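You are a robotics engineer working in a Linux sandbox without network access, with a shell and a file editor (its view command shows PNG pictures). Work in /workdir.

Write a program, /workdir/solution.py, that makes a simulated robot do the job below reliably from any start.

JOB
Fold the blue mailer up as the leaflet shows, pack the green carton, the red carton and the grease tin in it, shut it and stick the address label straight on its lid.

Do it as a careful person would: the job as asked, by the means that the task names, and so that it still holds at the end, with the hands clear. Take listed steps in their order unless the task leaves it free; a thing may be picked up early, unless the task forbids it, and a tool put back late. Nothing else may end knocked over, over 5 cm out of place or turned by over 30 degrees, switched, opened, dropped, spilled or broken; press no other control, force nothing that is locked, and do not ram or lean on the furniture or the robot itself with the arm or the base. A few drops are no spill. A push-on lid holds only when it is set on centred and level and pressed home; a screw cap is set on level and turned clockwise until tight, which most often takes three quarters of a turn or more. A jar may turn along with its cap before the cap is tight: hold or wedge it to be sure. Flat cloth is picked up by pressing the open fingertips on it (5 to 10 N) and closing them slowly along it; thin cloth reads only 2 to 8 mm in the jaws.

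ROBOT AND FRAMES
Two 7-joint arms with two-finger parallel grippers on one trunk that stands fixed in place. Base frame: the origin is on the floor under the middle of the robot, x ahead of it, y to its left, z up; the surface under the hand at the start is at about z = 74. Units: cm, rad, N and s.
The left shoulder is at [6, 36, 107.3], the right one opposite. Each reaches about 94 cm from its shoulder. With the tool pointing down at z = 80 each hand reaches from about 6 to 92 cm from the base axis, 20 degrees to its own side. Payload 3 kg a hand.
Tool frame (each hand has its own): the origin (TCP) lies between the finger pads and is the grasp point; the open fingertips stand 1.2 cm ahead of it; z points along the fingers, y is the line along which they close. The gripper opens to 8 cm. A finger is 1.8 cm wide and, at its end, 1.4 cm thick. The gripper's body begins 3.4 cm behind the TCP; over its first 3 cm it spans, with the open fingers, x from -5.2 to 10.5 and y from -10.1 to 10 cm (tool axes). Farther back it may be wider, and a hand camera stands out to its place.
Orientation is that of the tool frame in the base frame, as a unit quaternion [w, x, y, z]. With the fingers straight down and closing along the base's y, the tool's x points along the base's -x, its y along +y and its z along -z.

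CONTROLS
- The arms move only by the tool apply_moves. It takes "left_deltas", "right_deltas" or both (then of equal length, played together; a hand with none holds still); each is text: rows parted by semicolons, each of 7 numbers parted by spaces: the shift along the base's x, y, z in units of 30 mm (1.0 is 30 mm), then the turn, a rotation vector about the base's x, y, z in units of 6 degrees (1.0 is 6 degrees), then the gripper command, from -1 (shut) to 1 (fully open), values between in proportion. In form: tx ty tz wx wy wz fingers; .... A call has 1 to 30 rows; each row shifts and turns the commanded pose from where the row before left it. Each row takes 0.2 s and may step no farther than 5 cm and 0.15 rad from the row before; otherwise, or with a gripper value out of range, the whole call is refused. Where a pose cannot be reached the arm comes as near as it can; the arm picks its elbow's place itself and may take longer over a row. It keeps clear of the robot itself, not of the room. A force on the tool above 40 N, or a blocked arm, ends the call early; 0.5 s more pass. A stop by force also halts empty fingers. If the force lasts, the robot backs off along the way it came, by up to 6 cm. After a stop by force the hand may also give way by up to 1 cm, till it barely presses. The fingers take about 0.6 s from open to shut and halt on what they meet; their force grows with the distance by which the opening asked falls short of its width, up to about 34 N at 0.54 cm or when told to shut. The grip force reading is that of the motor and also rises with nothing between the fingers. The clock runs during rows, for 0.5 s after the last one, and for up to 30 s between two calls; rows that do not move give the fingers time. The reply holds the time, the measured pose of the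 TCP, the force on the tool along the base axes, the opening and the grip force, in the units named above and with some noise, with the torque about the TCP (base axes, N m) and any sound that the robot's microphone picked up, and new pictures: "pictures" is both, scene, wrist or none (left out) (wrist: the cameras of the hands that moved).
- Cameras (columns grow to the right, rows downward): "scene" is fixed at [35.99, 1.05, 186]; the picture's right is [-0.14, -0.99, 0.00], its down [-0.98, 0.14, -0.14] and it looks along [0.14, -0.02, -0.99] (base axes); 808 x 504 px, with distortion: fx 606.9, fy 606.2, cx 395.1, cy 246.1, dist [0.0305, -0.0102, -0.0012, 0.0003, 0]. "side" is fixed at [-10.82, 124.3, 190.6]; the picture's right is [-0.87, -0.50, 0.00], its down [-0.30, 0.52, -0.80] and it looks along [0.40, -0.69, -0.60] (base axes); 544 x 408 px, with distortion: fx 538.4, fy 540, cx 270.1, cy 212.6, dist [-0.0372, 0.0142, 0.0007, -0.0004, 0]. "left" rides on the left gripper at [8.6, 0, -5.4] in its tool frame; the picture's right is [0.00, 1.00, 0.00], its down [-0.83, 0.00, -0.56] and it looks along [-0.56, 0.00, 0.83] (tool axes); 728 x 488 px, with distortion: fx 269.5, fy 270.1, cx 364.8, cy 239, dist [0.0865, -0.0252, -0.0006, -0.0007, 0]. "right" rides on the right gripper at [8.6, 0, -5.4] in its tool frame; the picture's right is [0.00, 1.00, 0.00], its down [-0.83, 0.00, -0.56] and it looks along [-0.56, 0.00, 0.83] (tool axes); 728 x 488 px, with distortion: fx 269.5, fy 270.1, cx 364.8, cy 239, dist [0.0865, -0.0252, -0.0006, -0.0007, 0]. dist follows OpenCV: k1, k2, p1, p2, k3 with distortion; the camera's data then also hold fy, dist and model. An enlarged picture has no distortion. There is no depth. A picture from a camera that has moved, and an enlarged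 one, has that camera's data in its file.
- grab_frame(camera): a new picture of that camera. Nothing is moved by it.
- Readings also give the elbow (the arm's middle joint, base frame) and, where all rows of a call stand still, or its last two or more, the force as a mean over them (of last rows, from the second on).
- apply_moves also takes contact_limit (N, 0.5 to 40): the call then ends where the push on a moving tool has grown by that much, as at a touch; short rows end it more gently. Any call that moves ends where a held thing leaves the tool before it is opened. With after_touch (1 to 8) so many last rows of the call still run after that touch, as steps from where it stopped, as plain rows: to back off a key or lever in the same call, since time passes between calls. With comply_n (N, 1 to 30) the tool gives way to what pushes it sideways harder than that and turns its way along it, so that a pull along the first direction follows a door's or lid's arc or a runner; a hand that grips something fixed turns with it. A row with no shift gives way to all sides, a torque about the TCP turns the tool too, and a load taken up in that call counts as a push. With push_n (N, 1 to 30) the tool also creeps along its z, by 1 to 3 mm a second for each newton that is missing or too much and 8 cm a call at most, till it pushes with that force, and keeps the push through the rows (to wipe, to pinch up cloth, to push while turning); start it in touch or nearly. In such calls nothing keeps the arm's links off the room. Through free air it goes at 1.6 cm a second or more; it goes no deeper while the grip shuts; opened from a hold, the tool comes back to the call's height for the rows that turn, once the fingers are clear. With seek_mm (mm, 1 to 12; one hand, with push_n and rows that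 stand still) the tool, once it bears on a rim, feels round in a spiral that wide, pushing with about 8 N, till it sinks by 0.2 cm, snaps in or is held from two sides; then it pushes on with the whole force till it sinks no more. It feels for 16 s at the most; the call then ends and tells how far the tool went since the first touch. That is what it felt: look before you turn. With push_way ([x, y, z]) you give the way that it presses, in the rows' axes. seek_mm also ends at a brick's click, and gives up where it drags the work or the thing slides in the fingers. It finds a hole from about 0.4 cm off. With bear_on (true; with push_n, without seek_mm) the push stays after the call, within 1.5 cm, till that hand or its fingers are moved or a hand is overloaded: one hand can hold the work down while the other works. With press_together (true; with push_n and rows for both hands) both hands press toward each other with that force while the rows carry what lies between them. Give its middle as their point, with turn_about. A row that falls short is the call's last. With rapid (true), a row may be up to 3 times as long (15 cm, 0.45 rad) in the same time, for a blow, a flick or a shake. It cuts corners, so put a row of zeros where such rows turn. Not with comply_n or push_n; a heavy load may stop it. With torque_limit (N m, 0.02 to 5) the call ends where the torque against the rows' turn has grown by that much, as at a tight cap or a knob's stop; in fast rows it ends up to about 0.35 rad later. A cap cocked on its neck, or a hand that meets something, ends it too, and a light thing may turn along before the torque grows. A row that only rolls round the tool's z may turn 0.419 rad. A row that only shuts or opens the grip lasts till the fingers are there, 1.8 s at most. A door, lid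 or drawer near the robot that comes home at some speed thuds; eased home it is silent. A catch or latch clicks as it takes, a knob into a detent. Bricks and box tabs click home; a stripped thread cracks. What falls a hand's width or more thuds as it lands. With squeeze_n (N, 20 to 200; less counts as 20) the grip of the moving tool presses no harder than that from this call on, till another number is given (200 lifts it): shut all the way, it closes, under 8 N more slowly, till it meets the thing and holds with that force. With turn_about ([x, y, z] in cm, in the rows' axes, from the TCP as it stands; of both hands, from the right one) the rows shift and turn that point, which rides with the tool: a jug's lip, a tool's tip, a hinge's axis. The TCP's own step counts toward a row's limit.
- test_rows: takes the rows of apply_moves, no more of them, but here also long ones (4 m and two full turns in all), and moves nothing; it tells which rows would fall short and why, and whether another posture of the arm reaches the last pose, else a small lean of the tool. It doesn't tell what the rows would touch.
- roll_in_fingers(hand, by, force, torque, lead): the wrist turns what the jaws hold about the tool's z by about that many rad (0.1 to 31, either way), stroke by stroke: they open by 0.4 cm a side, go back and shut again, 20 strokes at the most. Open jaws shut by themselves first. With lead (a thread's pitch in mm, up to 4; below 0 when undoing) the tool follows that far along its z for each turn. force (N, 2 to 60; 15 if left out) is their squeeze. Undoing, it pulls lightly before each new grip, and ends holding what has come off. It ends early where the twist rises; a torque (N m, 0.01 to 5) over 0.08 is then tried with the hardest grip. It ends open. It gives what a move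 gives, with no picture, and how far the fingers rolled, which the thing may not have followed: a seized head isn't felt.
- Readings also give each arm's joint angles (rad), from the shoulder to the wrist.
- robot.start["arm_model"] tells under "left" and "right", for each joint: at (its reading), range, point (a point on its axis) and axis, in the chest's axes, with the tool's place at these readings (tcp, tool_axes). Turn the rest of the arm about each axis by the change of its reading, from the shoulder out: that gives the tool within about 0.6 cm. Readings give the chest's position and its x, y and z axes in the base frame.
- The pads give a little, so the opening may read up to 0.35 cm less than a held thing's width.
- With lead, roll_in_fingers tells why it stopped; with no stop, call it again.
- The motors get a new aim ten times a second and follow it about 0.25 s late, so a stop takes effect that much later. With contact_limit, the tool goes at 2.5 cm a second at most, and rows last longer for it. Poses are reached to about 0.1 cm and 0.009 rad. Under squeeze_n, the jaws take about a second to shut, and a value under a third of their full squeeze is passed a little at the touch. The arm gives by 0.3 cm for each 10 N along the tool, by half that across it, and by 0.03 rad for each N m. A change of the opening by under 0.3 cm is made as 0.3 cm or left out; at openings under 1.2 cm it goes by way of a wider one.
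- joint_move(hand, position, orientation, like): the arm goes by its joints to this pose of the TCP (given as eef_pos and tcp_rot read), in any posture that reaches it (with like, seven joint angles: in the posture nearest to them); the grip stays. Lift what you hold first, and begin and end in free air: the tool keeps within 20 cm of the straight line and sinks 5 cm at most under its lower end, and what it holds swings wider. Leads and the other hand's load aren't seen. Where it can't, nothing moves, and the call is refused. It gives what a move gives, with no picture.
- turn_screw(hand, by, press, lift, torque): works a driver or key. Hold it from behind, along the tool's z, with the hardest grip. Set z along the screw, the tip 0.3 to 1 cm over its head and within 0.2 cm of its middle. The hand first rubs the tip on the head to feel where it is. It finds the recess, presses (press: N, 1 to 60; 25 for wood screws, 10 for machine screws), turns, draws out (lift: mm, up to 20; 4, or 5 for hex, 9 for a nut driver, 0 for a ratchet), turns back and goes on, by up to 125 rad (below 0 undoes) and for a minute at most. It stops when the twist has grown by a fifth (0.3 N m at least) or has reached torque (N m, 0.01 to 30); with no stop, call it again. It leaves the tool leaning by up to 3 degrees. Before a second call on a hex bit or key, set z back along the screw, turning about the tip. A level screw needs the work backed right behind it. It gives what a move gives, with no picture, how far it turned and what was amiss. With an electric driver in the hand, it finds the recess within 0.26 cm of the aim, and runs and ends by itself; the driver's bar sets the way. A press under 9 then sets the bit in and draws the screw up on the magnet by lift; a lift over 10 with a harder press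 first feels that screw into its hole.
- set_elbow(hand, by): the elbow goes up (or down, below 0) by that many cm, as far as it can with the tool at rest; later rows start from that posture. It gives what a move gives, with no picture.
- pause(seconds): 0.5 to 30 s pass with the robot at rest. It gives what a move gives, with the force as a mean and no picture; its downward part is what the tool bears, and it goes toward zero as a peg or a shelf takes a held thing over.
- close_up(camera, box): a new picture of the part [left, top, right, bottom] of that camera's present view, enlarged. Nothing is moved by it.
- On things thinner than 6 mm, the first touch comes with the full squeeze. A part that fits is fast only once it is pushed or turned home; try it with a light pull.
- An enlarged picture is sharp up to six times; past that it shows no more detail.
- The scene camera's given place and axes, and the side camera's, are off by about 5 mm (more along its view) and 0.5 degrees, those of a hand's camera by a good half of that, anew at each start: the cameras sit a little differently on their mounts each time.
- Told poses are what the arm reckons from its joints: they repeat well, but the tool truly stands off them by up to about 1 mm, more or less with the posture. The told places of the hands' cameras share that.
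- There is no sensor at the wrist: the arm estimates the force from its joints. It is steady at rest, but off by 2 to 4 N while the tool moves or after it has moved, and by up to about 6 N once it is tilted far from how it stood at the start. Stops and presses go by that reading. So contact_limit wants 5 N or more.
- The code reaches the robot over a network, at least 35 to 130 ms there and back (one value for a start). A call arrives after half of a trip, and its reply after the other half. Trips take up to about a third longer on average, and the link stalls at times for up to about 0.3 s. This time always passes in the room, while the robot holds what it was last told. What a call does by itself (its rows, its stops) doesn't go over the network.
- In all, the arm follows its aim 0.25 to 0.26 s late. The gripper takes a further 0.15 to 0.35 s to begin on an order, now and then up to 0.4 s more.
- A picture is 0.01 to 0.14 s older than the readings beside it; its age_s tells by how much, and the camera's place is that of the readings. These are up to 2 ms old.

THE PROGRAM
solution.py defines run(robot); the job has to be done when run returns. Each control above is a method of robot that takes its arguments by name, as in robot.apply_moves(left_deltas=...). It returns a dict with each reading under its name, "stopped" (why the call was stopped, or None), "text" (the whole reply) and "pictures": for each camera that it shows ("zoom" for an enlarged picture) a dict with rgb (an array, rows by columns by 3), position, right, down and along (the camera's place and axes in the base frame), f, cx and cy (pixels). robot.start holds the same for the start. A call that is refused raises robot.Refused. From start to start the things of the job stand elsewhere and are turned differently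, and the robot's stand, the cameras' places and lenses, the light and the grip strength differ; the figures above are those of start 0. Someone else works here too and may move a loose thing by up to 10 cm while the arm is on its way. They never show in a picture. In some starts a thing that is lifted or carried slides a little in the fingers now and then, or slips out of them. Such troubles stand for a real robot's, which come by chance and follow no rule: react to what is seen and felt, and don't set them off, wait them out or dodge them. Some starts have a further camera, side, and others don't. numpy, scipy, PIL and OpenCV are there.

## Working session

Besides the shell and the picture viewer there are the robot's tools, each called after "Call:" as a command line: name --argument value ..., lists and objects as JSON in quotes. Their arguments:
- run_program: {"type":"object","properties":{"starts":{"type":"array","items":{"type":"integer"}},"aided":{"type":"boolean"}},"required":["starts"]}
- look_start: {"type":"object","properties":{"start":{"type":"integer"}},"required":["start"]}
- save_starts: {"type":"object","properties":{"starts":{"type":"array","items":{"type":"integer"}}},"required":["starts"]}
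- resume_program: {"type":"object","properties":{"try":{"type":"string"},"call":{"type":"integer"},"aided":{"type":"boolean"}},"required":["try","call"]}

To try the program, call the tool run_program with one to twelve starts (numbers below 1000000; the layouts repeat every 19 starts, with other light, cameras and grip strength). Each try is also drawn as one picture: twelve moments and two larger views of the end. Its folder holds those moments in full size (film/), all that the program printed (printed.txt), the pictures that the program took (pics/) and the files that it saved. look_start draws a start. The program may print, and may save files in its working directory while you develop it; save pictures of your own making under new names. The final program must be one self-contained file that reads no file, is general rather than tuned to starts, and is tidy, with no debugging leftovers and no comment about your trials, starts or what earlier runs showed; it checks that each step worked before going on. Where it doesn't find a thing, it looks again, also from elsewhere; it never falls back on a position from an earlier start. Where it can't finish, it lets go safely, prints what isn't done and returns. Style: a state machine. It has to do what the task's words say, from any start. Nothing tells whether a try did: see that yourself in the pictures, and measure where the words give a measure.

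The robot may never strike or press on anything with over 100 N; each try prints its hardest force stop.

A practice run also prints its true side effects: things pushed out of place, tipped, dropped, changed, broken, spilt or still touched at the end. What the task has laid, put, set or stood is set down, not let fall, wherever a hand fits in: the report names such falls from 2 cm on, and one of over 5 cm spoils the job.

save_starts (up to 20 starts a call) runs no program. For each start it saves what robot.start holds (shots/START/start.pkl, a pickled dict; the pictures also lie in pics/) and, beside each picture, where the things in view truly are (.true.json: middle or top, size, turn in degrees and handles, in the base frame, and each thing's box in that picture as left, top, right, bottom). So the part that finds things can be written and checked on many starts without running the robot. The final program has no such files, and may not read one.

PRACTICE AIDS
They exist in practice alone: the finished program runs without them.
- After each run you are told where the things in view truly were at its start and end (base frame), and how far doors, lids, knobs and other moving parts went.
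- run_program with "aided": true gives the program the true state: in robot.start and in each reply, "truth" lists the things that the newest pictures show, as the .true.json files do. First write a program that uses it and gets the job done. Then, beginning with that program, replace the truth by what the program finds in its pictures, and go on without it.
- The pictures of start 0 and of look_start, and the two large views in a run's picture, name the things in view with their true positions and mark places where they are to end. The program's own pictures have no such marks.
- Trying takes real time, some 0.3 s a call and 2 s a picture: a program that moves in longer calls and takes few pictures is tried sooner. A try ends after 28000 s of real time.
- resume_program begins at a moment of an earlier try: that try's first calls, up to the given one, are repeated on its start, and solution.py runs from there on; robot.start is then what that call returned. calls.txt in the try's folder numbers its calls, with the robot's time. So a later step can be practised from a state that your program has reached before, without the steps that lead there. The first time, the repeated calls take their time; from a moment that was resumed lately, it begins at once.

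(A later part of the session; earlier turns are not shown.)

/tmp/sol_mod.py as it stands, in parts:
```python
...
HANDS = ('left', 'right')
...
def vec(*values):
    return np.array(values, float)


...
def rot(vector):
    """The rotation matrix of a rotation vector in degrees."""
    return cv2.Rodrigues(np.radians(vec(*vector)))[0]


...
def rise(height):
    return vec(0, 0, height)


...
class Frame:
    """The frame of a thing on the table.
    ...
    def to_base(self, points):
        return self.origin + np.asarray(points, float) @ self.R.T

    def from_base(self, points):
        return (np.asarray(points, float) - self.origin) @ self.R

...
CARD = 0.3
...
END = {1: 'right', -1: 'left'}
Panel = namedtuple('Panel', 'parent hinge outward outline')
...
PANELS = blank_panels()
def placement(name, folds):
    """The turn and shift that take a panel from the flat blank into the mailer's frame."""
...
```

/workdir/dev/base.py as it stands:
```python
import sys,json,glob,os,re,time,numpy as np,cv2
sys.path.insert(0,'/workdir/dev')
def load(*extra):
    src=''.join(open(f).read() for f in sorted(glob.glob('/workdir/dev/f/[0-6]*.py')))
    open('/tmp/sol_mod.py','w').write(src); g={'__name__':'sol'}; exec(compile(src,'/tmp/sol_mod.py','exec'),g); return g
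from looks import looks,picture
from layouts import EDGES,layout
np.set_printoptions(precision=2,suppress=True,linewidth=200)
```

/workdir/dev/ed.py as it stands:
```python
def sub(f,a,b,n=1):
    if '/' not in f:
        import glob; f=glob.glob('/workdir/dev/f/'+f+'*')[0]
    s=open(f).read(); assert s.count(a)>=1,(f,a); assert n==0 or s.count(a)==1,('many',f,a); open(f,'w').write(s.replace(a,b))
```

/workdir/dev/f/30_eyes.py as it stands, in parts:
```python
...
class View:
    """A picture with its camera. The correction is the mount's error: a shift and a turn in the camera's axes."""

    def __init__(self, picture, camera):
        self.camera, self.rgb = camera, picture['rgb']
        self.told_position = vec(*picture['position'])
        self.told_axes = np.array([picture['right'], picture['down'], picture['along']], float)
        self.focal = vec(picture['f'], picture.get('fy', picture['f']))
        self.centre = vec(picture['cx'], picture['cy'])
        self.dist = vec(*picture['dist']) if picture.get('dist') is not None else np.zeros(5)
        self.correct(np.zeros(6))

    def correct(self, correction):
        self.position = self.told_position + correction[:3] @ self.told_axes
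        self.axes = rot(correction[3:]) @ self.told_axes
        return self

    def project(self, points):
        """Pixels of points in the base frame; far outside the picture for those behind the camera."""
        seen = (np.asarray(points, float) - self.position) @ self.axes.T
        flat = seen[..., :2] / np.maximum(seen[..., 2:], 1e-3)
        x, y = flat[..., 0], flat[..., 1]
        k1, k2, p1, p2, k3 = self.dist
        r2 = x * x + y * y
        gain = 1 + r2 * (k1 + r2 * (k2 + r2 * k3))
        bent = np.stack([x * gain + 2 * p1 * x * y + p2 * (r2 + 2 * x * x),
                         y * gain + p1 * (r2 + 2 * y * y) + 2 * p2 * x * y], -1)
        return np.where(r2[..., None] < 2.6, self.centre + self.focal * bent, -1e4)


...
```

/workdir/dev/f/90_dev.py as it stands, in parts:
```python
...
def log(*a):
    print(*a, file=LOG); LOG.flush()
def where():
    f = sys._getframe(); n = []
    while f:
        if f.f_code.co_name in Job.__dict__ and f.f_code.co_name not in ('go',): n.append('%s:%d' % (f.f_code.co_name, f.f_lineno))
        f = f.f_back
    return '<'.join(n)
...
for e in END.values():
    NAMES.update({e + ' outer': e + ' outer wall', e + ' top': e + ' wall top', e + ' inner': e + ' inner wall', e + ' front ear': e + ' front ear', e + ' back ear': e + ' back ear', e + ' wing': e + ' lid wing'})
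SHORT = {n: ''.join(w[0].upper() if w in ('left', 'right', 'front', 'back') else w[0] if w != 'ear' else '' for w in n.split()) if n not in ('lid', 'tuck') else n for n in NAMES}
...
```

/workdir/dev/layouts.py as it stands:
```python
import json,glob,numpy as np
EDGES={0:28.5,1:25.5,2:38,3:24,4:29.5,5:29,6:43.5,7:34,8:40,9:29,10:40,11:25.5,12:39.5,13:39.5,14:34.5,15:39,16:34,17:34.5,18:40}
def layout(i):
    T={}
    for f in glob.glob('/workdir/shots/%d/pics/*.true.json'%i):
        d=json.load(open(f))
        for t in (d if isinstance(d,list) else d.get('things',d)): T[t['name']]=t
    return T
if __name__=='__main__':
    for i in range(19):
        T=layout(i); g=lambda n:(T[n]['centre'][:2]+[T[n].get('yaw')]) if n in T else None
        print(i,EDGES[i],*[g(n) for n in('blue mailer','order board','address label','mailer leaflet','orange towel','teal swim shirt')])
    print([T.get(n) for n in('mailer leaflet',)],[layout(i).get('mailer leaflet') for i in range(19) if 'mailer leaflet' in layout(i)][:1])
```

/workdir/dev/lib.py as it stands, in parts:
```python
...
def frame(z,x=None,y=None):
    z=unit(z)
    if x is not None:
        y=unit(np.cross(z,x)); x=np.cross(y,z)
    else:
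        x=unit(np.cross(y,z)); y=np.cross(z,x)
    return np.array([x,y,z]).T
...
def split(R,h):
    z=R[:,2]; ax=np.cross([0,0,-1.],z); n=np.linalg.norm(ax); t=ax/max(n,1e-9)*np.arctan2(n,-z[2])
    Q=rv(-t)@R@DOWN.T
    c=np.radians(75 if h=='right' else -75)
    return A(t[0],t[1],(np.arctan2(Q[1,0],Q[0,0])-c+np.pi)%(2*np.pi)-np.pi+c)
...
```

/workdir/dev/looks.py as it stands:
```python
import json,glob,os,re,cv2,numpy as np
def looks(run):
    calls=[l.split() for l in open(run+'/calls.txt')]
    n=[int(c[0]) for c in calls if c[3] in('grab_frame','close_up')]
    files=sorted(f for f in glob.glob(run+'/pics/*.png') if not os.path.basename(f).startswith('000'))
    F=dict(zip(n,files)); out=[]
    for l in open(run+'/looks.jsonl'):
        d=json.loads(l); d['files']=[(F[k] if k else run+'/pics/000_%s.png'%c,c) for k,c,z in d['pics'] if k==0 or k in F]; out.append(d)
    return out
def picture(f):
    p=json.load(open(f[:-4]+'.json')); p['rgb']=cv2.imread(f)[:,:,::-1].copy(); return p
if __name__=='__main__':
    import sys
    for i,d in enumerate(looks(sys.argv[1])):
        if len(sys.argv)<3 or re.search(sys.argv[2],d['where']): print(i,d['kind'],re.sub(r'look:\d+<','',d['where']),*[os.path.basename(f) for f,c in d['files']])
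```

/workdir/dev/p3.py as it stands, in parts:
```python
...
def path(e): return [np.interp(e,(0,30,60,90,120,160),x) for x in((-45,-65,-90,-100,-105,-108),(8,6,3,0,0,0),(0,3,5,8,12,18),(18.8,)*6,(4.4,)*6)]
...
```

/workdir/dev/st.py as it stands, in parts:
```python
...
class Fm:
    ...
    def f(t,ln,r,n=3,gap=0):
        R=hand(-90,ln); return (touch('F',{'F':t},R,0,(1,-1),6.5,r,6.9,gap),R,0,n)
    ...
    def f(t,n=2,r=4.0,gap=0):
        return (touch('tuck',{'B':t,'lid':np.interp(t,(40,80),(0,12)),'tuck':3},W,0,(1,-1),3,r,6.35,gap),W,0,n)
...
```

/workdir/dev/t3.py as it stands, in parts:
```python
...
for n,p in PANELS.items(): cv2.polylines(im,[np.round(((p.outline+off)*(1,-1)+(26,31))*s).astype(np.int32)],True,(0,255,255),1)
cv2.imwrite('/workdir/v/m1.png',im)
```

```bash
cd /workdir; cp dev/f/30_eyes.py dev/old_30_eyes.py; cat > dev/f/30_sight.py <<'E'
# ---------------------------------------------------------------- pictures

def ramp(values, low, high):
    return np.clip((values - low) / (high - low), 0, 1)


# For each colour: how much a pixel has of it (1 surely, 0 surely not, between for greys), told from
# its blue tint, its green tint and its lightness; and the channel mix that drops across its edges.
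Colour = namedtuple('Colour', 'share mix')
BLUE = Colour(lambda blue, green, light: ramp(blue - 2 * np.maximum(green - 0.2, 0), -0.4, 0.7), (-1, 0, 1))
GREEN = Colour(lambda blue, green, light: ramp(green, 0.05, 0.35) * ramp(blue - 1.2 * green, 0.6, 0.3), (-1, 1, 0))
RED = Colour(lambda blue, green, light: ramp(-green, 0.1, 0.4), (1, -1, 0))
WHITE = Colour(lambda blue, green, light: ramp(light, -0.5, 0.1) * ramp(np.abs(blue), 0.4, 0.2), (0, 0, 1))
WOOD = Colour(lambda blue, green, light: ramp(-blue, 0.15, 0.3) * ramp(np.abs(green), 0.25, 0.15), (1, 0, -1))


class Camera:
    """What is learnt about a camera: its colour cast, and its mount's error (a shift and a turn in its axes)."""

    def __init__(self):
        self.cast, self.mount = 0.0, np.zeros(6)


class View:
    """A picture with its camera."""

    def __init__(self, picture, camera):
        self.camera, self.rgb = camera, picture['rgb'].astype(np.float32)
        self.told_position = vec(*picture['position'])
        self.told_axes = np.array([picture['right'], picture['down'], picture['along']], float)
        self.focal = vec(picture['f'], picture.get('fy', picture['f']))
        self.centre = vec(picture['cx'], picture['cy'])
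        self.dist = vec(*picture['dist']) if picture.get('dist') is not None else np.zeros(5)
        self.size = vec(*self.rgb.shape[1::-1])
        self.shares = {}

    @property
    def position(self):
        return self.told_position + self.camera.mount[:3] @ self.told_axes

    def project(self, points):
        """Pixels of points in the base frame; far outside the picture for those behind the camera."""
        seen = (np.asarray(points, float) - self.position) @ (rot(self.camera.mount[3:]) @ self.told_axes).T
        flat = seen[..., :2] / np.maximum(seen[..., 2:], 1e-3)
        x, y = flat[..., 0], flat[..., 1]
        k1, k2, p1, p2, k3 = self.dist
        r2 = x * x + y * y
        gain = 1 + r2 * (k1 + r2 * (k2 + r2 * k3))
        bent = np.stack([x * gain + 2 * p1 * x * y + p2 * (r2 + 2 * x * x),
                         y * gain + p1 * (r2 + 2 * y * y) + 2 * p2 * x * y], -1)
        return np.where(r2[..., None] < 2.9, self.centre + self.focal * bent, -1e4)

    def shows(self, pixels, margin=0):
        return ((pixels >= margin) & (pixels <= self.size - 1 - margin)).all(-1)

    def tints(self):
        red, green, blue = cv2.split(np.log(cv2.GaussianBlur(self.rgb, (0, 0), 0.6) + 8))
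        return blue - red - self.camera.cast, green - (red + blue) / 2, green - np.percentile(green[::8, ::8], 60)

    def share(self, colour):
        if colour not in self.shares:
            self.shares[colour] = colour.share(*self.tints()).astype(np.float32)
        return self.shares[colour]

    def plan(self, colour, points):
        """The colour's share at a grid of points; NaN where they are out of the picture."""
        pixels = self.project(points)
        return np.where(self.shows(pixels), sample(self.share(colour), pixels), np.nan)


def sample(image, pixels):
    return cv2.remap(image, pixels.astype(np.float32), None, cv2.INTER_LINEAR, borderMode=cv2.BORDER_REPLICATE)


def grid(x0, x1, y0, y1, z, cell):
    """Points on a level plane: x grows along the rows, y down the columns."""
    x, y = np.meshgrid(np.arange(x0, x1, cell), np.arange(y0, y1, cell))
    return np.stack([x, y, np.full_like(x, z)], -1)


# ---------------------------------------------------------------- fitting shapes to pictures

def unit(vectors):
    return vectors / np.linalg.norm(vectors, axis=-1, keepdims=True)


class Shape:
    """The flat convex plates of a thing that have one colour, with samples along their edges.

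    A placing of it is each plate's turn and shift into the base frame. Plates of no thickness
    show their upper face only. creases gives a plate's parent and a point and a way of their hinge.
    """

    def __init__(self, colour, outlines, thickness=0.0, creases=(), spacing=0.5):
        self.colour, self.thickness = colour, thickness
        self.borders = np.tile(vec(0, 0, -1), (len(outlines), max(map(len, outlines)), 1))
        rows = []
        for index, outline in enumerate(outlines):
            if cv2.contourArea(np.float32(outline), True) < 0:
                outline = outline[::-1]
            for edge, (start, end) in enumerate(zip(outline, np.roll(outline, -1, 0))):
                way, count = unit(end - start), max(int(np.linalg.norm(end - start) / spacing), 1)
                self.borders[index, edge] = way[1], -way[0], way[0] * start[1] - way[1] * start[0]
                rows += [(*(start + (end - start) * (i + 0.5) / count), *way, index, index, 0) for i in range(count)]
        rows = np.array(rows)
        self.rim = [rows[rows[:, 4] == index, :2] for index in range(len(outlines))]
        if creases:                                             # on a blank, edges between plates are not cut
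            beyond = rows[:, :2] + 0.1 * rows[:, [3, 2]] * (1, -1)
            rows = rows[~self.within(beyond[None]).any(0)]
        hinges = [(*(point + along * way), *way, index, parent, side)
                  for index, parent, point, way, half in creases
                  for along in np.arange(0.3 - half, half, spacing) for side in (1, -1)]
        rows = np.vstack([rows] + hinges)
        self.points = np.c_[rows[:, :2], np.full(len(rows), thickness / 2)]
        self.ways = np.c_[rows[:, 2:4], np.zeros(len(rows))]
        self.plate, self.parent, self.side = rows[:, 4:].astype(int).T

    def within(self, spots):
        return (spots @ self.borders[..., :2].transpose(0, 2, 1) + self.borders[:, None, :, 2] <= 0).all(-1)

    def first_hit(self, placing, eye, points):
        """The plate that the ray to each point meets first, or -1."""
        R, t = placing
        start = (eye - t)[:, None] @ R - rise(self.thickness / 2)
        ways = (points - eye) @ R
        share = -start[..., 2] / (ways[..., 2] + 1e-9)
        hit = self.within(start[..., :2] + share[..., None] * ways[..., :2]) & (share > 0)
        if not self.thickness:
            hit &= start[..., 2] > 0
        return np.where(hit.any(0), np.where(hit, share, np.inf).argmin(0), -1)

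    def edges(self, placing, view):
        """The samples at which the colour must end in this view: plate, place on it, pixel, way out, cm a pixel."""
        R, t = (part[self.plate] for part in placing)
        middle, way = np.einsum('nij,nj->ni', R, self.points) + t, np.einsum('nij,nj->ni', R, self.ways)
        toward = view.position - middle
        cell = np.linalg.norm(toward, axis=1) / view.focal[0]
        toward, cut = unit(toward), self.side == 0
        face = np.sign((toward * R[..., 2]).sum(1))
        out = unit(np.cross(way, toward)) * np.where(cut, face, self.side)[:, None]
        points = middle + self.thickness * np.where(cut[:, None], R[..., 2] * face[:, None] / 2, 0.6 * out)
        margin = (self.thickness * np.where(cut, 0.5, 0.9) + 2 * cell)[:, None]
        inner, outer = (self.first_hit(placing, view.position, points + side * margin * out) for side in (-1, 1))
        bare_core = cut & (self.thickness * (np.cross(way, R[..., 2]) * toward).sum(1) > 1.2 * cell)
        pixels = view.project(points)
        used = (((inner == self.plate) | (inner == self.parent)) & ((outer < 0) | bare_core)
                & view.shows(pixels, 4))
        along = unit(view.project(points[used] + 0.05 * way[used]) - pixels[used] + 1e-9)
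        normals = along[:, ::-1] * (1, -1)
        step = ((view.project(points[used] + 0.05 * out[used]) - pixels[used]) * normals).sum(1)
        return (self.plate[used], np.einsum('nji,nj->ni', R[used], (points - t)[used]), pixels[used],
                normals * np.sign(step)[:, None], 0.05 / np.maximum(np.abs(step), 1e-3))

    def outlines(self, placing, eye):
        """The rims, in the base frame, of the plates that can be seen from there."""
        return [np.c_[rim, np.full(len(rim), self.thickness / 2)] @ R.T + t
                for rim, R, t in zip(self.rim, *placing) if self.thickness or (eye - t) @ R[:, 2] > 0]


def find_edges(view, colour, pixels, normals, reach):
    """Along each normal, within reach pixels: how far off the colour ends, and how clearly (0 to 1)."""
    step = np.maximum(reach / 16, 1)
    offsets = np.arange(-19, 20) * step[:, None]
    lines = pixels[:, None] + offsets[..., None] * normals[:, None]
    aside = (normals[:, ::-1] * (1, -1))[:, None]
    share, level = (sum(sample(image, lines + shift * aside) for shift in (-2, -1, 0, 1, 2)) / 5
                    for image in (view.share(colour), view.rgb))
    inside, outside = (share[:, 1:-5] + share[:, 2:-4]) / 2, (share[:, 4:-2] + share[:, 5:-1]) / 2
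    distance = np.abs(offsets[:, 3:-3]) / reach[:, None]
    drop = (inside - outside) * (inside > 0.7) * (distance <= 1) * view.shows(lines[:, 3:-3], 2)
    rows, best = np.arange(len(pixels)), (drop * (1 - 0.3 * distance)).argmax(1)
    near = best[:, None] + np.arange(6)
    fall = np.maximum(-np.diff(level @ colour.mix, axis=1)[rows[:, None], near], 0) ** 2 + 1e-6
    return ((fall * (near - 18.5)).sum(1) / fall.sum(1)) * step, ramp(drop[rows, best], 0.2, 0.7)


Fit = namedtuple('Fit', 'x support expected')       # the values; the length of edge found, and looked for


def fit(shape, place, x, spread, views, reaches, prior=None):
    """Adjusts the values x, which place turns into a placing, till the shape's edges lie on those in the views."""
    x, spread = vec(*x), vec(*spread)
    prior = x if prior is None else prior
    for reach in reaches:
        placing = place(x)
        seen = [(view, *shape.edges(placing, view)) for view in views]
        seen = [part for part in seen if len(part[1])]
        if not seen:
            return Fit(x, 0.0, 0.0)

        def across(values):
            R, t = place(values)
            return np.concatenate([
                (view.project(np.einsum('nij,nj->ni', R[plate], points) + t[plate]) * normals).sum(1)
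                for view, plate, points, _, normals, _ in seen])

        gaps, clear = np.hstack([find_edges(view, shape.colour, pixels, normals, np.maximum(reach / cell, 3))
                                 for view, _, _, pixels, normals, cell in seen])
        cell = np.concatenate([part[5] for part in seen])
        noise = np.hypot(0.5, 0.06 / cell)
        slopes = (np.stack([across(x + 0.01 * step) for step in np.eye(len(x))], 1) - across(x)[:, None]) / 0.01
        change = np.zeros(len(x))
        for scale in (1, 0.6, 0.4, 0.3, 0.3):
            miss = (gaps - slopes @ change) / np.maximum(scale * reach / cell, 1.3 * noise)
            weights = clear / (1 + miss ** 2) ** 2 / (8 * noise ** 2)
            change = np.linalg.solve(slopes.T * weights @ slopes + np.diag(spread ** -2),
                                     slopes.T * weights @ gaps + (prior - x) / spread ** 2)
        x = x + change
    place(x)
    return Fit(x, float(np.sum((clear > 0.2) & (np.abs(gaps - slopes @ change) < 2 * noise))), float(len(gaps)))
E
rm dev/f/30_eyes.py; cat > dev/f/32_eyes.py <<'E'
# ---------------------------------------------------------------- what the things look like

def blank_shape():
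    names, creases = list(PANELS), []
    for index, panel in enumerate(PANELS.values()):
        if panel.parent:
            way = np.abs(panel.outward[::-1])
            ends = panel.outline[np.abs((panel.outline - panel.hinge) @ panel.outward) < 0.01] @ way
            creases.append((index, names.index(panel.parent), panel.hinge + way * ends.mean(), way, np.ptp(ends) / 2))
    return Shape(BLUE, [panel.outline for panel in PANELS.values()], CARD, creases)


def mailer_placing(frame, folds):
    R, t = map(np.array, zip(*(placement(name, folds) for name in PANELS)))
    return frame.R @ R, frame.to_base(t)


MAILER = blank_shape()


E
python3 - <<'E'
import sys; sys.path.insert(0,'/workdir/dev')
from ed import sub
sub('20',"'floor': Panel(None, None, None, both","'floor': Panel(None, (0, 5.66), (0, -1), both")
sub('20','''    if panel.parent is None:
        return np.eye(3), np.zeros(3)
    R, t = placement(panel.parent, folds)
''','''    R, t = placement(panel.parent, folds) if panel.parent else (np.eye(3), np.zeros(3))
''')
E
cat > dev/vis.py <<'E'
from base import *
globals().update(load())
FLAT=dict.fromkeys(PANELS,0.0)
def draw(view,shape,placing,reach=.25,crop=True,zoom=1):
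    im=np.clip(view.rgb[:,:,::-1]*1.3,0,255).astype(np.uint8).copy(); pl,pt,px,n,cell=shape.edges(placing,view)
    if not len(px): return im
    g,c=find_edges(view,shape.colour,px,n,np.maximum(reach/cell,3))
    lo=np.maximum(px.min(0)-25,0).astype(int) if crop else np.zeros(2,int); hi=(px.max(0)+25).astype(int) if crop else view.size.astype(int)
    im=im[lo[1]:hi[1],lo[0]:hi[0]]; z=min(640/im.shape[1],440/im.shape[0])*zoom; im=cv2.resize(im,None,fx=z,fy=z,interpolation=cv2.INTER_CUBIC)
    for p,nn,gg,cc,ce in zip(px,n,g,c,cell):
        P=lambda q:tuple(np.round(((q-lo+.5)*z-.5)*8).astype(int))
        ok=cc>.2 and abs(gg)<2*np.hypot(.5,.06/ce)
        cv2.circle(im,P(p),9,(0,255,0) if ok else (0,255,255) if cc>.2 else (0,0,255),-1,cv2.LINE_AA,3)
        if cc>.2 and not ok: cv2.line(im,P(p),P(p+nn*gg),(0,255,255),1,cv2.LINE_AA,3)
    return im
def sheet(ims,cols=3,w=640,h=440,f='/workdir/v/m1.png'):
    S=np.zeros((-(-len(ims)//cols)*h,cols*w,3),np.uint8)
    for i,im in enumerate(ims):
        z=min(w/im.shape[1],h/im.shape[0],1)
        if z<1: im=cv2.resize(im,None,fx=z,fy=z,interpolation=cv2.INTER_AREA)
        im=im[:h,:w]; S[i//cols*h:i//cols*h+im.shape[0],i%cols*w:i%cols*w+im.shape[1]]=im
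    cv2.imwrite(f,S)
E
cat > dev/t5.py <<'E'
from vis import *
def calib(run,off=(0,0,0)):
    d=looks(run)[0]; cams={c:Camera() for c in('scene',)+HANDS}; views=[View(picture(f),cams[c]) for f,c in d['files']]
    for c in cams.values():
        b=np.concatenate([v.tints()[0][::4,::4].ravel() for v in views if v.camera is c]); c.cast=float(np.median(b[(b<-.2)&(b>-.9)]))+.45
    def place(x):
        for i,c in enumerate(cams.values()): c.mount=x[3+6*i:9+6*i]
        return mailer_placing(Frame(*x[:3]),FLAT)
    sp=[5,5,10]+[.5,.5,.8,.5,.5,.5]+[.25,.25,.4,.3,.3,.3]*2
    r=fit(MAILER,place,list(vec(*d['true'])+off)+[0]*18,sp,views,(2.5,1.8,1,.5,.3,.2,.2))
    return d,cams,views,r,place
if __name__=='__main__':
  for run in sys.argv[1:]:
    t=time.time(); d,cams,views,r,place=calib(run,(.8,-.7,1.5))
    print(run[-11:],r.x[:3]-d['true'],r.x[3:],'%d/%d %.1fs'%(r.support,r.expected,time.time()-t))
  sheet([draw(v,MAILER,place(r.x)) for v in views])
E
python3 dev/t5.py runs/092_start2[0-7] runs/095_start3[014]
```

```text
092_start20 [ 0.03 -0.04 -0.08] [ 0.09 -0.13  0.48  0.04 -0.06  0.    0.15  0.01  0.    0.03 -0.07  0.19 -0.2   0.05 -0.15  0.1  -0.05 -0.09] 2444/2702 0.6s
092_start21 [-0.02 -0.02  0.23] [ 0.16  0.21 -0.29  0.18 -0.13  0.34 -0.03 -0.05 -0.24 -0.12 -0.34  0.03 -0.16  0.09  0.18 -0.05 -0.05  0.04] 2445/2722 0.6s
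092_start22 [-0.06 -0.02 -0.11] [ 0.05  0.    0.81  0.05 -0.24  0.45 -0.23 -0.11  0.03  0.12 -0.09 -0.41  0.09  0.12  0.05 -0.12  0.01 -0.  ] 2483/2673 0.6s
092_start23 [0.01 0.03 0.01] [-0.15  0.14  0.09  0.28  0.11 -0.07  0.04  0.15  0.35  0.31  0.18  0.16 -0.06 -0.16  0.33 -0.08 -0.39  0.1 ] 2415/2677 0.6s
092_start24 [-0.04 -0.1   0.16] [ 0.24  0.11  0.94  0.01 -0.48  0.15 -0.08  0.36 -0.41 -0.14  0.04  0.08  0.07 -0.05 -0.29  0.21 -0.24  0.29] 2535/2734 0.6s
092_start25 [ 0.07 -0.    0.12] [ 0.04 -0.25 -0.09 -0.35  0.13 -0.18  0.01 -0.02  0.12  0.02 -0.18 -0.12  0.18 -0.06 -0.22  0.14 -0.1   0.32] 2618/2952 0.6s
092_start26 [-0.05 -0.05  0.22] [ 0.09  0.03  0.06  0.28 -0.14  0.43 -0.05  0.22 -0.34  0.11 -0.16 -0.17 -0.15 -0.02  0.44  0.16 -0.12  0.19] 2544/2809 0.6s
092_start27 [-0.03 -0.04 -0.15] [-0.03 -0.02 -0.94 -0.07 -0.27 -0.07 -0.08  0.09 -0.3   0.11  0.17 -0.13  0.04 -0.22 -0.24  0.08  0.08 -0.03] 2676/3001 0.6s
095_start30 [0.08 0.03 0.13] [-0.05 -0.03  0.13 -0.13 -0.18 -0.06  0.36  0.02 -0.37  0.23 -0.22  0.06  0.04 -0.39  0.49  0.23 -0.31 -0.05] 2512/2768 0.6s
095_start31 [ 0.05 -0.   -0.29] [ 0.18  0.05 -0.85  0.3  -0.14 -0.4  -0.01 -0.21  0.4  -0.07 -0.01 -0.31 -0.03 -0.04 -0.02  0.07  0.1   0.03] 2723/2965 0.6s
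095_start34 [-0.   -0.08  0.03] [ 0.13 -0.44 -0.19 -0.36 -0.06  0.55  0.29  0.16 -0.39 -0.26 -0.32  0.24  0.06 -0.2   0.19  0.22 -0.04 -0.29] 2509/2765 0.6s
```

View /workdir/v/m1.png

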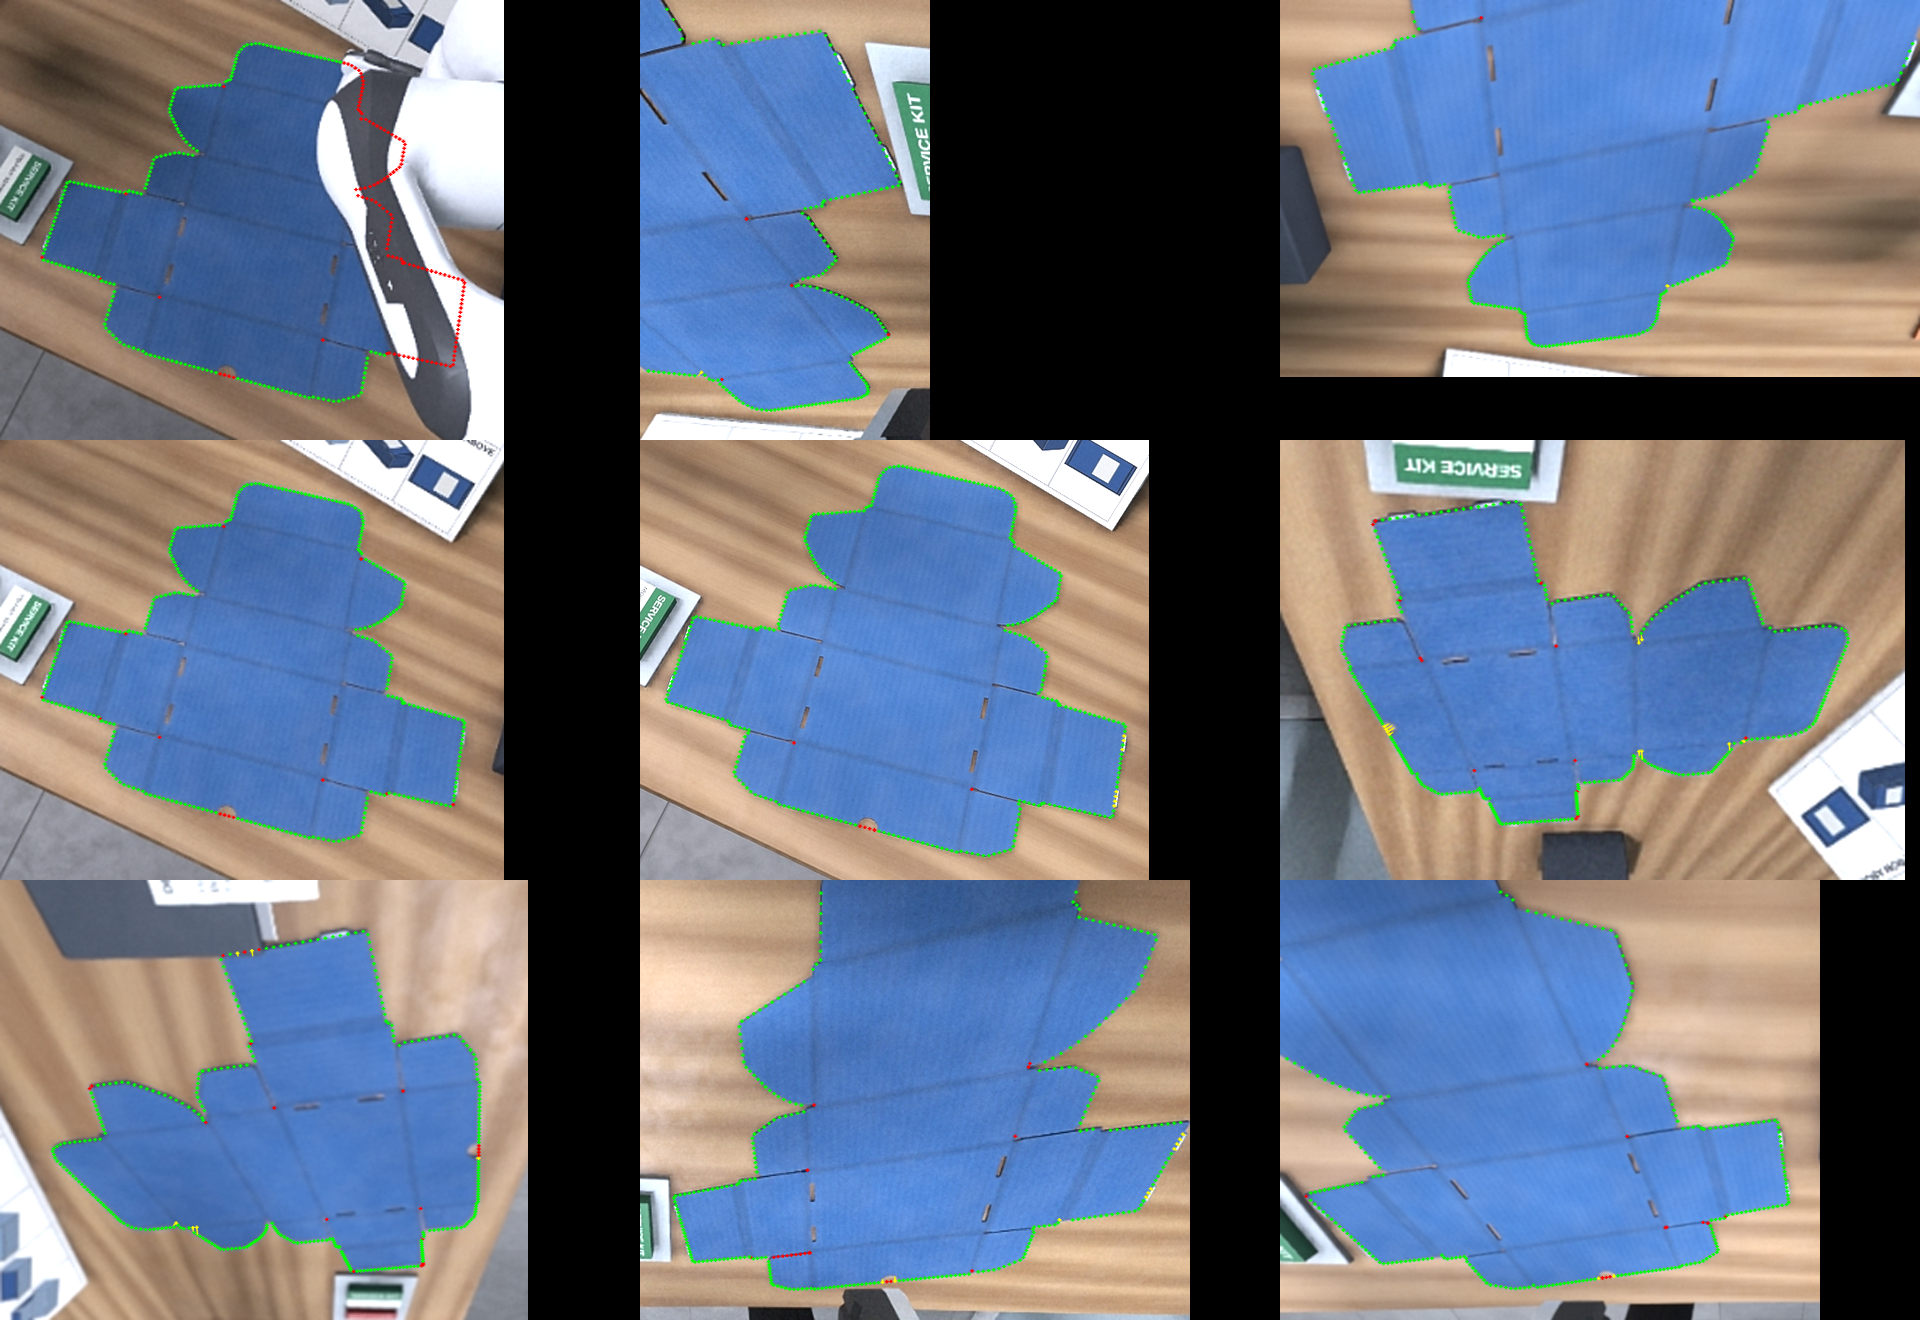

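```bash
cd /workdir; cat > dev/t6.py <<'E'
from vis import *
from t5 import calib
def track(views,frame,folds,free,reaches=(1.2,.7,.4,.25,.2)):
    names=list(PANELS)[1:]
    def place(x): return mailer_placing(Frame(*x[:3]),dict(folds,**dict(zip(names,x[3:]))))
    sp=[1,1,3]+[12 if n in free else 2 for n in names]
    r=fit(MAILER,place,[frame.x,frame.y,frame.yaw]+[folds[n] for n in names],sp,views,reaches)
    return r,dict(zip(names,r.x[3:])),place
if __name__=='__main__':
  run=sys.argv[1]; _,cams,_,_,_=calib(run); D=looks(run); sel=list(map(int,sys.argv[2:])); ims=[]
  for i,d in enumerate(D):
    if d['kind']!='mailer' or (sel and i not in sel): continue
    views=[View(picture(f),cams[c]) for f,c in d['files']]; folds=d['folds']
    for e in END.values():
        if folds['front']>50 and folds[e+' front ear']==0: folds[e+' front ear']=-12.
    t=time.time(); r,A,place=track(views,Frame(*d['prior']),folds,d['free'])
    T=Frame(*d['true']) if d['true'] else None
    print(i,re.sub(r':\d+','',d['where'])[5:32].ljust(27),T and T.from_base(vec(*r.x[:2],74))[:2],T and '%.1f'%(r.x[2]-T.yaw),'%d/%d %.1fs'%(r.support,r.expected,time.time()-t),
      *['%s%s %.0f>%.0f(%.0f)'%('*'*(n in d['free']),n,folds[n],A[n],v) for n,v in d['got'].items() if abs(A[n]-v)>2.5 and (n in d['free'] or n in('lid','tuck','back','front'))])
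    if sel: ims+=[draw(v,MAILER,place(r.x)) for v in views]
  if sel: sheet(ims)
E
python3 dev/t6.py runs/095_start22
```

```text
1 approach<overhang           [ 0.01 -0.06] -0.1 631/936 0.2s
2 stand_back<overhang         [ 0.02 -0.09] -0.2 989/1039 0.1s
3 approach<front_wall         [ 0.01 -0.07] -0.2 693/918 0.1s
4 stand_back<front_wall       [-0.01 -0.1 ] -0.3 971/1054 0.1s
5 approach<take_front_wall<br [ 0.02 -0.08] -0.2 750/897 0.1s
6 stand_back<bring_to<square_ [ 0.   -0.11] -0.1 944/1057 0.2s
7 approach<take_front_wall<ba [ 0.03 -0.09] -0.0 723/887 0.1s
8 stand_back<back_wall        [ 0.01 -0.08] -0.3 704/992 0.1s
9 approach<take_front_wall<si [ 0.03 -0.08] -0.2 565/823 0.1s
10 side_wall                   [ 0.04 -0.07] -0.1 550/812 0.1s
11 fold_ears<side_wall         [0.06 0.  ] -0.1 426/651 0.1s
12 stand_back<side_wall        [ 0.07 -0.08] -0.3 610/755 0.1s
13 approach<take_front_wall<si [0.15 0.02] -0.2 507/728 0.1s
14 side_wall                   [0.04 0.02] -0.3 399/619 0.1s
15 fold_ears<side_wall         [-0.08  0.06] -0.3 407/631 0.1s
16 stand_back<side_wall        [0.01 0.02] -0.1 464/620 0.1s
17 approach<take_front_wall<br [0.17 0.11] -0.1 321/586 0.1s
18 stand_back<bring_to<centre  [-0.02 -0.  ] -0.1 442/537 0.1s
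22 pack                        [-0.03  0.1 ] -0.1 317/602 0.1s
23 stand_back<pack             [-0.01 -0.  ] -0.1 433/539 0.1s
27 pack                        [-0.01  0.1 ] -0.3 337/624 0.1s
28 stand_back<pack             [-0.  0.] -0.2 438/537 0.1s
32 pack                        [-0.03  0.14] -0.3 345/611 0.1s
33 stand_back<pack             [-0.01  0.  ] -0.1 437/537 0.1s
34 approach<anchor<wing        [0.13 0.06] -0.4 363/570 0.1s
35 stand_back<wing             [ 0.03 -0.04] -0.2 467/534 0.1s
36 approach<anchor<wing        [-0.03  0.  ] -0.2 414/580 0.1s
37 stand_back<wing             [ 0.08 -0.01] -0.1 481/567 0.1s
38 approach<anchor<crease_tuck [-0.05 -0.  ] 0.1 367/562 0.1s
39 stand_back<crease_tuck      [ 0.05 -0.04] -0.1 577/694 0.1s
40 approach<fold_tuck<shut     [ 0.05 -0.02] -0.1 489/700 0.1s
41 shut                        [-0.07 -0.02] -0.1 269/561 0.1s
42 shut                        [-0.11 -0.03] -0.1 279/514 0.1s
43 shut                        [-0.17 -0.04] 0.1 247/470 0.1s
44 shut                        [-0.18 -0.03] -0.3 248/467 0.1s tuck 113>113(105)
45 shut                        [-0.18 -0.04] -0.1 235/464 0.1s
46 stand_back<shut             [ 0.13 -0.05] -0.3 401/480 0.1s
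49 approach<stick_label        [-0.06 -0.01] -0.3 426/563 0.1s
51 stand_back<stick_label      [-0.03 -0.03] 0.1 412/476 0.1s
52 approach<stick_label        [0.07 0.02] 0.0 310/547 0.1s
53 approach<press_lid<stick_la [0.01 0.12] -0.2 343/543 0.1s
54 stand_back<press_lid<stick_ [0.04 0.01] -0.0 416/478 0.1s
```

```bash
cd /workdir; python3 dev/t6.py runs/095_start22 44 46 37 >/dev/null; for r in 092_start21 092_start25 095_start27 095_start26 095_start34 095_start23; do echo $r; python3 dev/t6.py runs/$r | python3 -c "
import sys,re
for l in sys.stdin:
    m=re.search(r'\[\s*(\S+)\s+(\S+?)\s*\] (\S+) (\d+)/(\d+) \S+(.*)',l)
    if not m: print(l,end=''); continue
    u,v,y,a,b=map(float,m.groups()[:5])
    if max(abs(u),abs(v))>.17 or abs(y)>.7 or a/b<.45 or m.group(6).strip(): print(l,end='')
"; done
```

```text
092_start21
39 stand_back<crease_tuck      [-0.01  0.02] 0.3 449/598 0.1s *tuck 25>20(24)
42 shut                        [-0.04 -0.02] 0.2 295/534 0.1s lid 20>20(22)
44 shut                        [-0.22  0.01] -0.1 195/441 0.1s tuck 113>113(105)
45 shut                        [-0.22  0.04] -0.0 200/436 0.1s
092_start25
37 stand_back<wing             [0.01 0.18] 0.1 543/647 0.1s
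39 stand_back<crease_tuck      [0.05 0.18] 0.3 451/600 0.1s
40 approach<fold_tuck<shut     [0.09 0.19] 0.0 380/603 0.1s
42 shut                        [0.02 0.11] 0.6 245/535 0.1s lid 20>18(22) tuck 122>121(118)
44 shut                        [0.03 0.1 ] 0.4 254/438 0.1s tuck 113>113(108)
49 approach<stick_label        [-0.18  0.08] 0.1 346/562 0.1s
52 approach<stick_label        [-0.2   0.15] 0.3 269/474 0.1s
095_start27
16 stand_back<side_wall        [0.06 0.42] -0.2 418/642 0.1s *lid 0>-2(1)
18 stand_back<bring_to<centre  [0.13 0.41] 0.0 434/678 0.1s
33 stand_back<pack             [0.13 0.4 ] -0.0 397/659 0.1s
34 approach<anchor<wing        [0.11 0.19] -0.1 370/630 0.1s
35 stand_back<wing             [0.13 0.37] -0.1 440/621 0.1s
42 shut                        [ 0.1  -0.05] -0.2 285/521 0.1s tuck 122>120(118)
43 shut                        [ 0.13 -0.04] -0.1 229/467 0.1s tuck 118>117(113)
44 shut                        [ 0.13 -0.04] 0.2 232/427 0.1s tuck 113>113(104)
095_start26
095_start34
095_start23
```

View /workdir/v/m1.png

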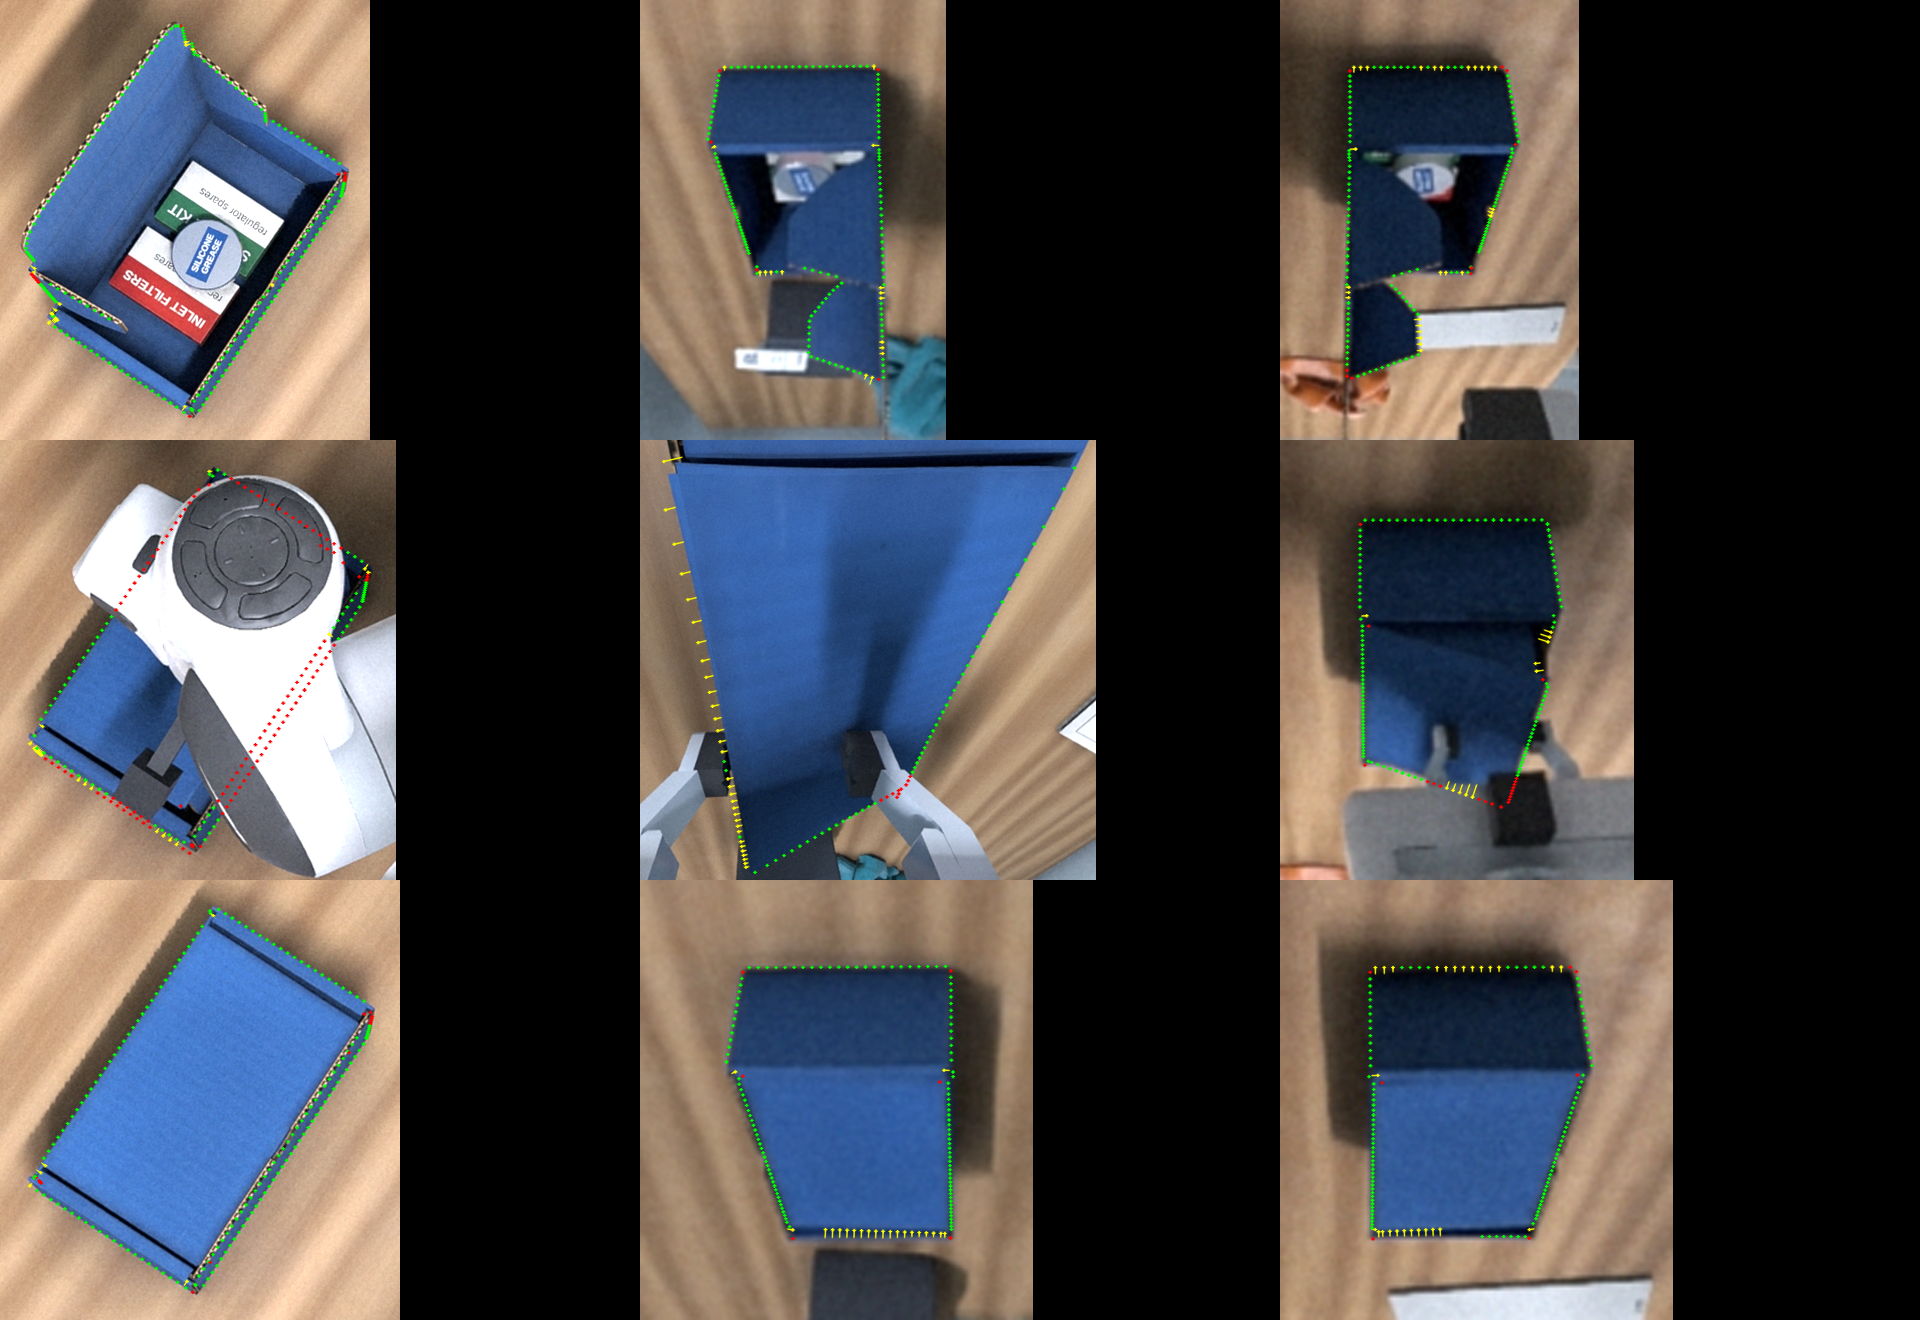

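```bash
cd /workdir; python3 dev/t6.py runs/095_start27 18 23 33; python3 - <<'E'
import sys; sys.path.insert(0,'dev')
from looks import *
D=looks('runs/095_start27')
for i in (17,18,22,23,33): print(i,D[i]['true'],D[i]['got'],D[i]['truth'].get('blue mailer'))
E
```

```text
18 stand_back<bring_to<centre  [0.13 0.41] 0.0 434/678 0.1s
23 stand_back<pack             [ 0.16 -0.01] 0.0 449/670 0.1s
33 stand_back<pack             [0.13 0.4 ] -0.0 397/659 0.1s
17 [57.53, 13.59, -89.89] {'front': 89.6, 'back': 89.2, 'lid': 0.8, 'tuck': 1.1, 'left outer': 89.6, 'left top': 82.2, 'left inner': 97.2, 'left front ear': 89.5, 'left back ear': 89.5, 'left wing': 0.2} {'name': 'blue mailer', 'centre': [57.5, 13.6, 74.1], 'size': [19.6, 11.3, 0.3], 'yaw': -90.0, 'tilt': 0, 'foot_top_z': [74.0, 74.3]}
18 [58.04, -0.0, -90.27] {'tuck': 1.1, 'right outer': 89.7, 'right top': 79.0, 'right wing': 1.3, 'left outer': 89.6, 'left top': 82.2, 'left wing': 0.2} {'name': 'blue mailer', 'centre': [58.0, 0.0, 74.1], 'size': [19.6, 11.3, 0.3], 'yaw': -90.0, 'tilt': 0, 'foot_top_z': [74.0, 74.3]}
22 [58.01, -0.0, -90.09] {'front': 89.7, 'back': 89.3, 'lid': 0.8, 'tuck': 1.1, 'right outer': 89.7, 'right top': 79.0, 'right inner': 100.3, 'right front ear': 89.5, 'right back ear': 89.5, 'right wing': 1.3} {'name': 'blue mailer', 'centre': [58.0, 0.0, 74.1], 'size': [19.6, 11.3, 0.3], 'yaw': -90.0, 'tilt': 0, 'foot_top_z': [74.0, 74.3]}
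23 [58.04, -0.0, -90.27] {'tuck': 1.1, 'right outer': 89.7, 'right top': 79.0, 'right wing': 1.3, 'left outer': 89.6, 'left top': 82.2, 'left wing': 0.2} {'name': 'blue mailer', 'centre': [58.0, 0.0, 74.1], 'size': [19.6, 11.3, 0.3], 'yaw': -90.0, 'tilt': 0, 'foot_top_z': [74.0, 74.3]}
33 [58.04, -0.04, -90.27] {'tuck': 1.0, 'right outer': 89.7, 'right top': 79.0, 'right wing': 1.3, 'left outer': 89.6, 'left top': 82.2, 'left wing': 0.2} {'name': 'blue mailer', 'centre': [58.0, 0.0, 74.1], 'size': [19.6, 11.3, 0.3], 'yaw': -90.0, 'tilt': 0, 'foot_top_z': [74.0, 74.3]}
```

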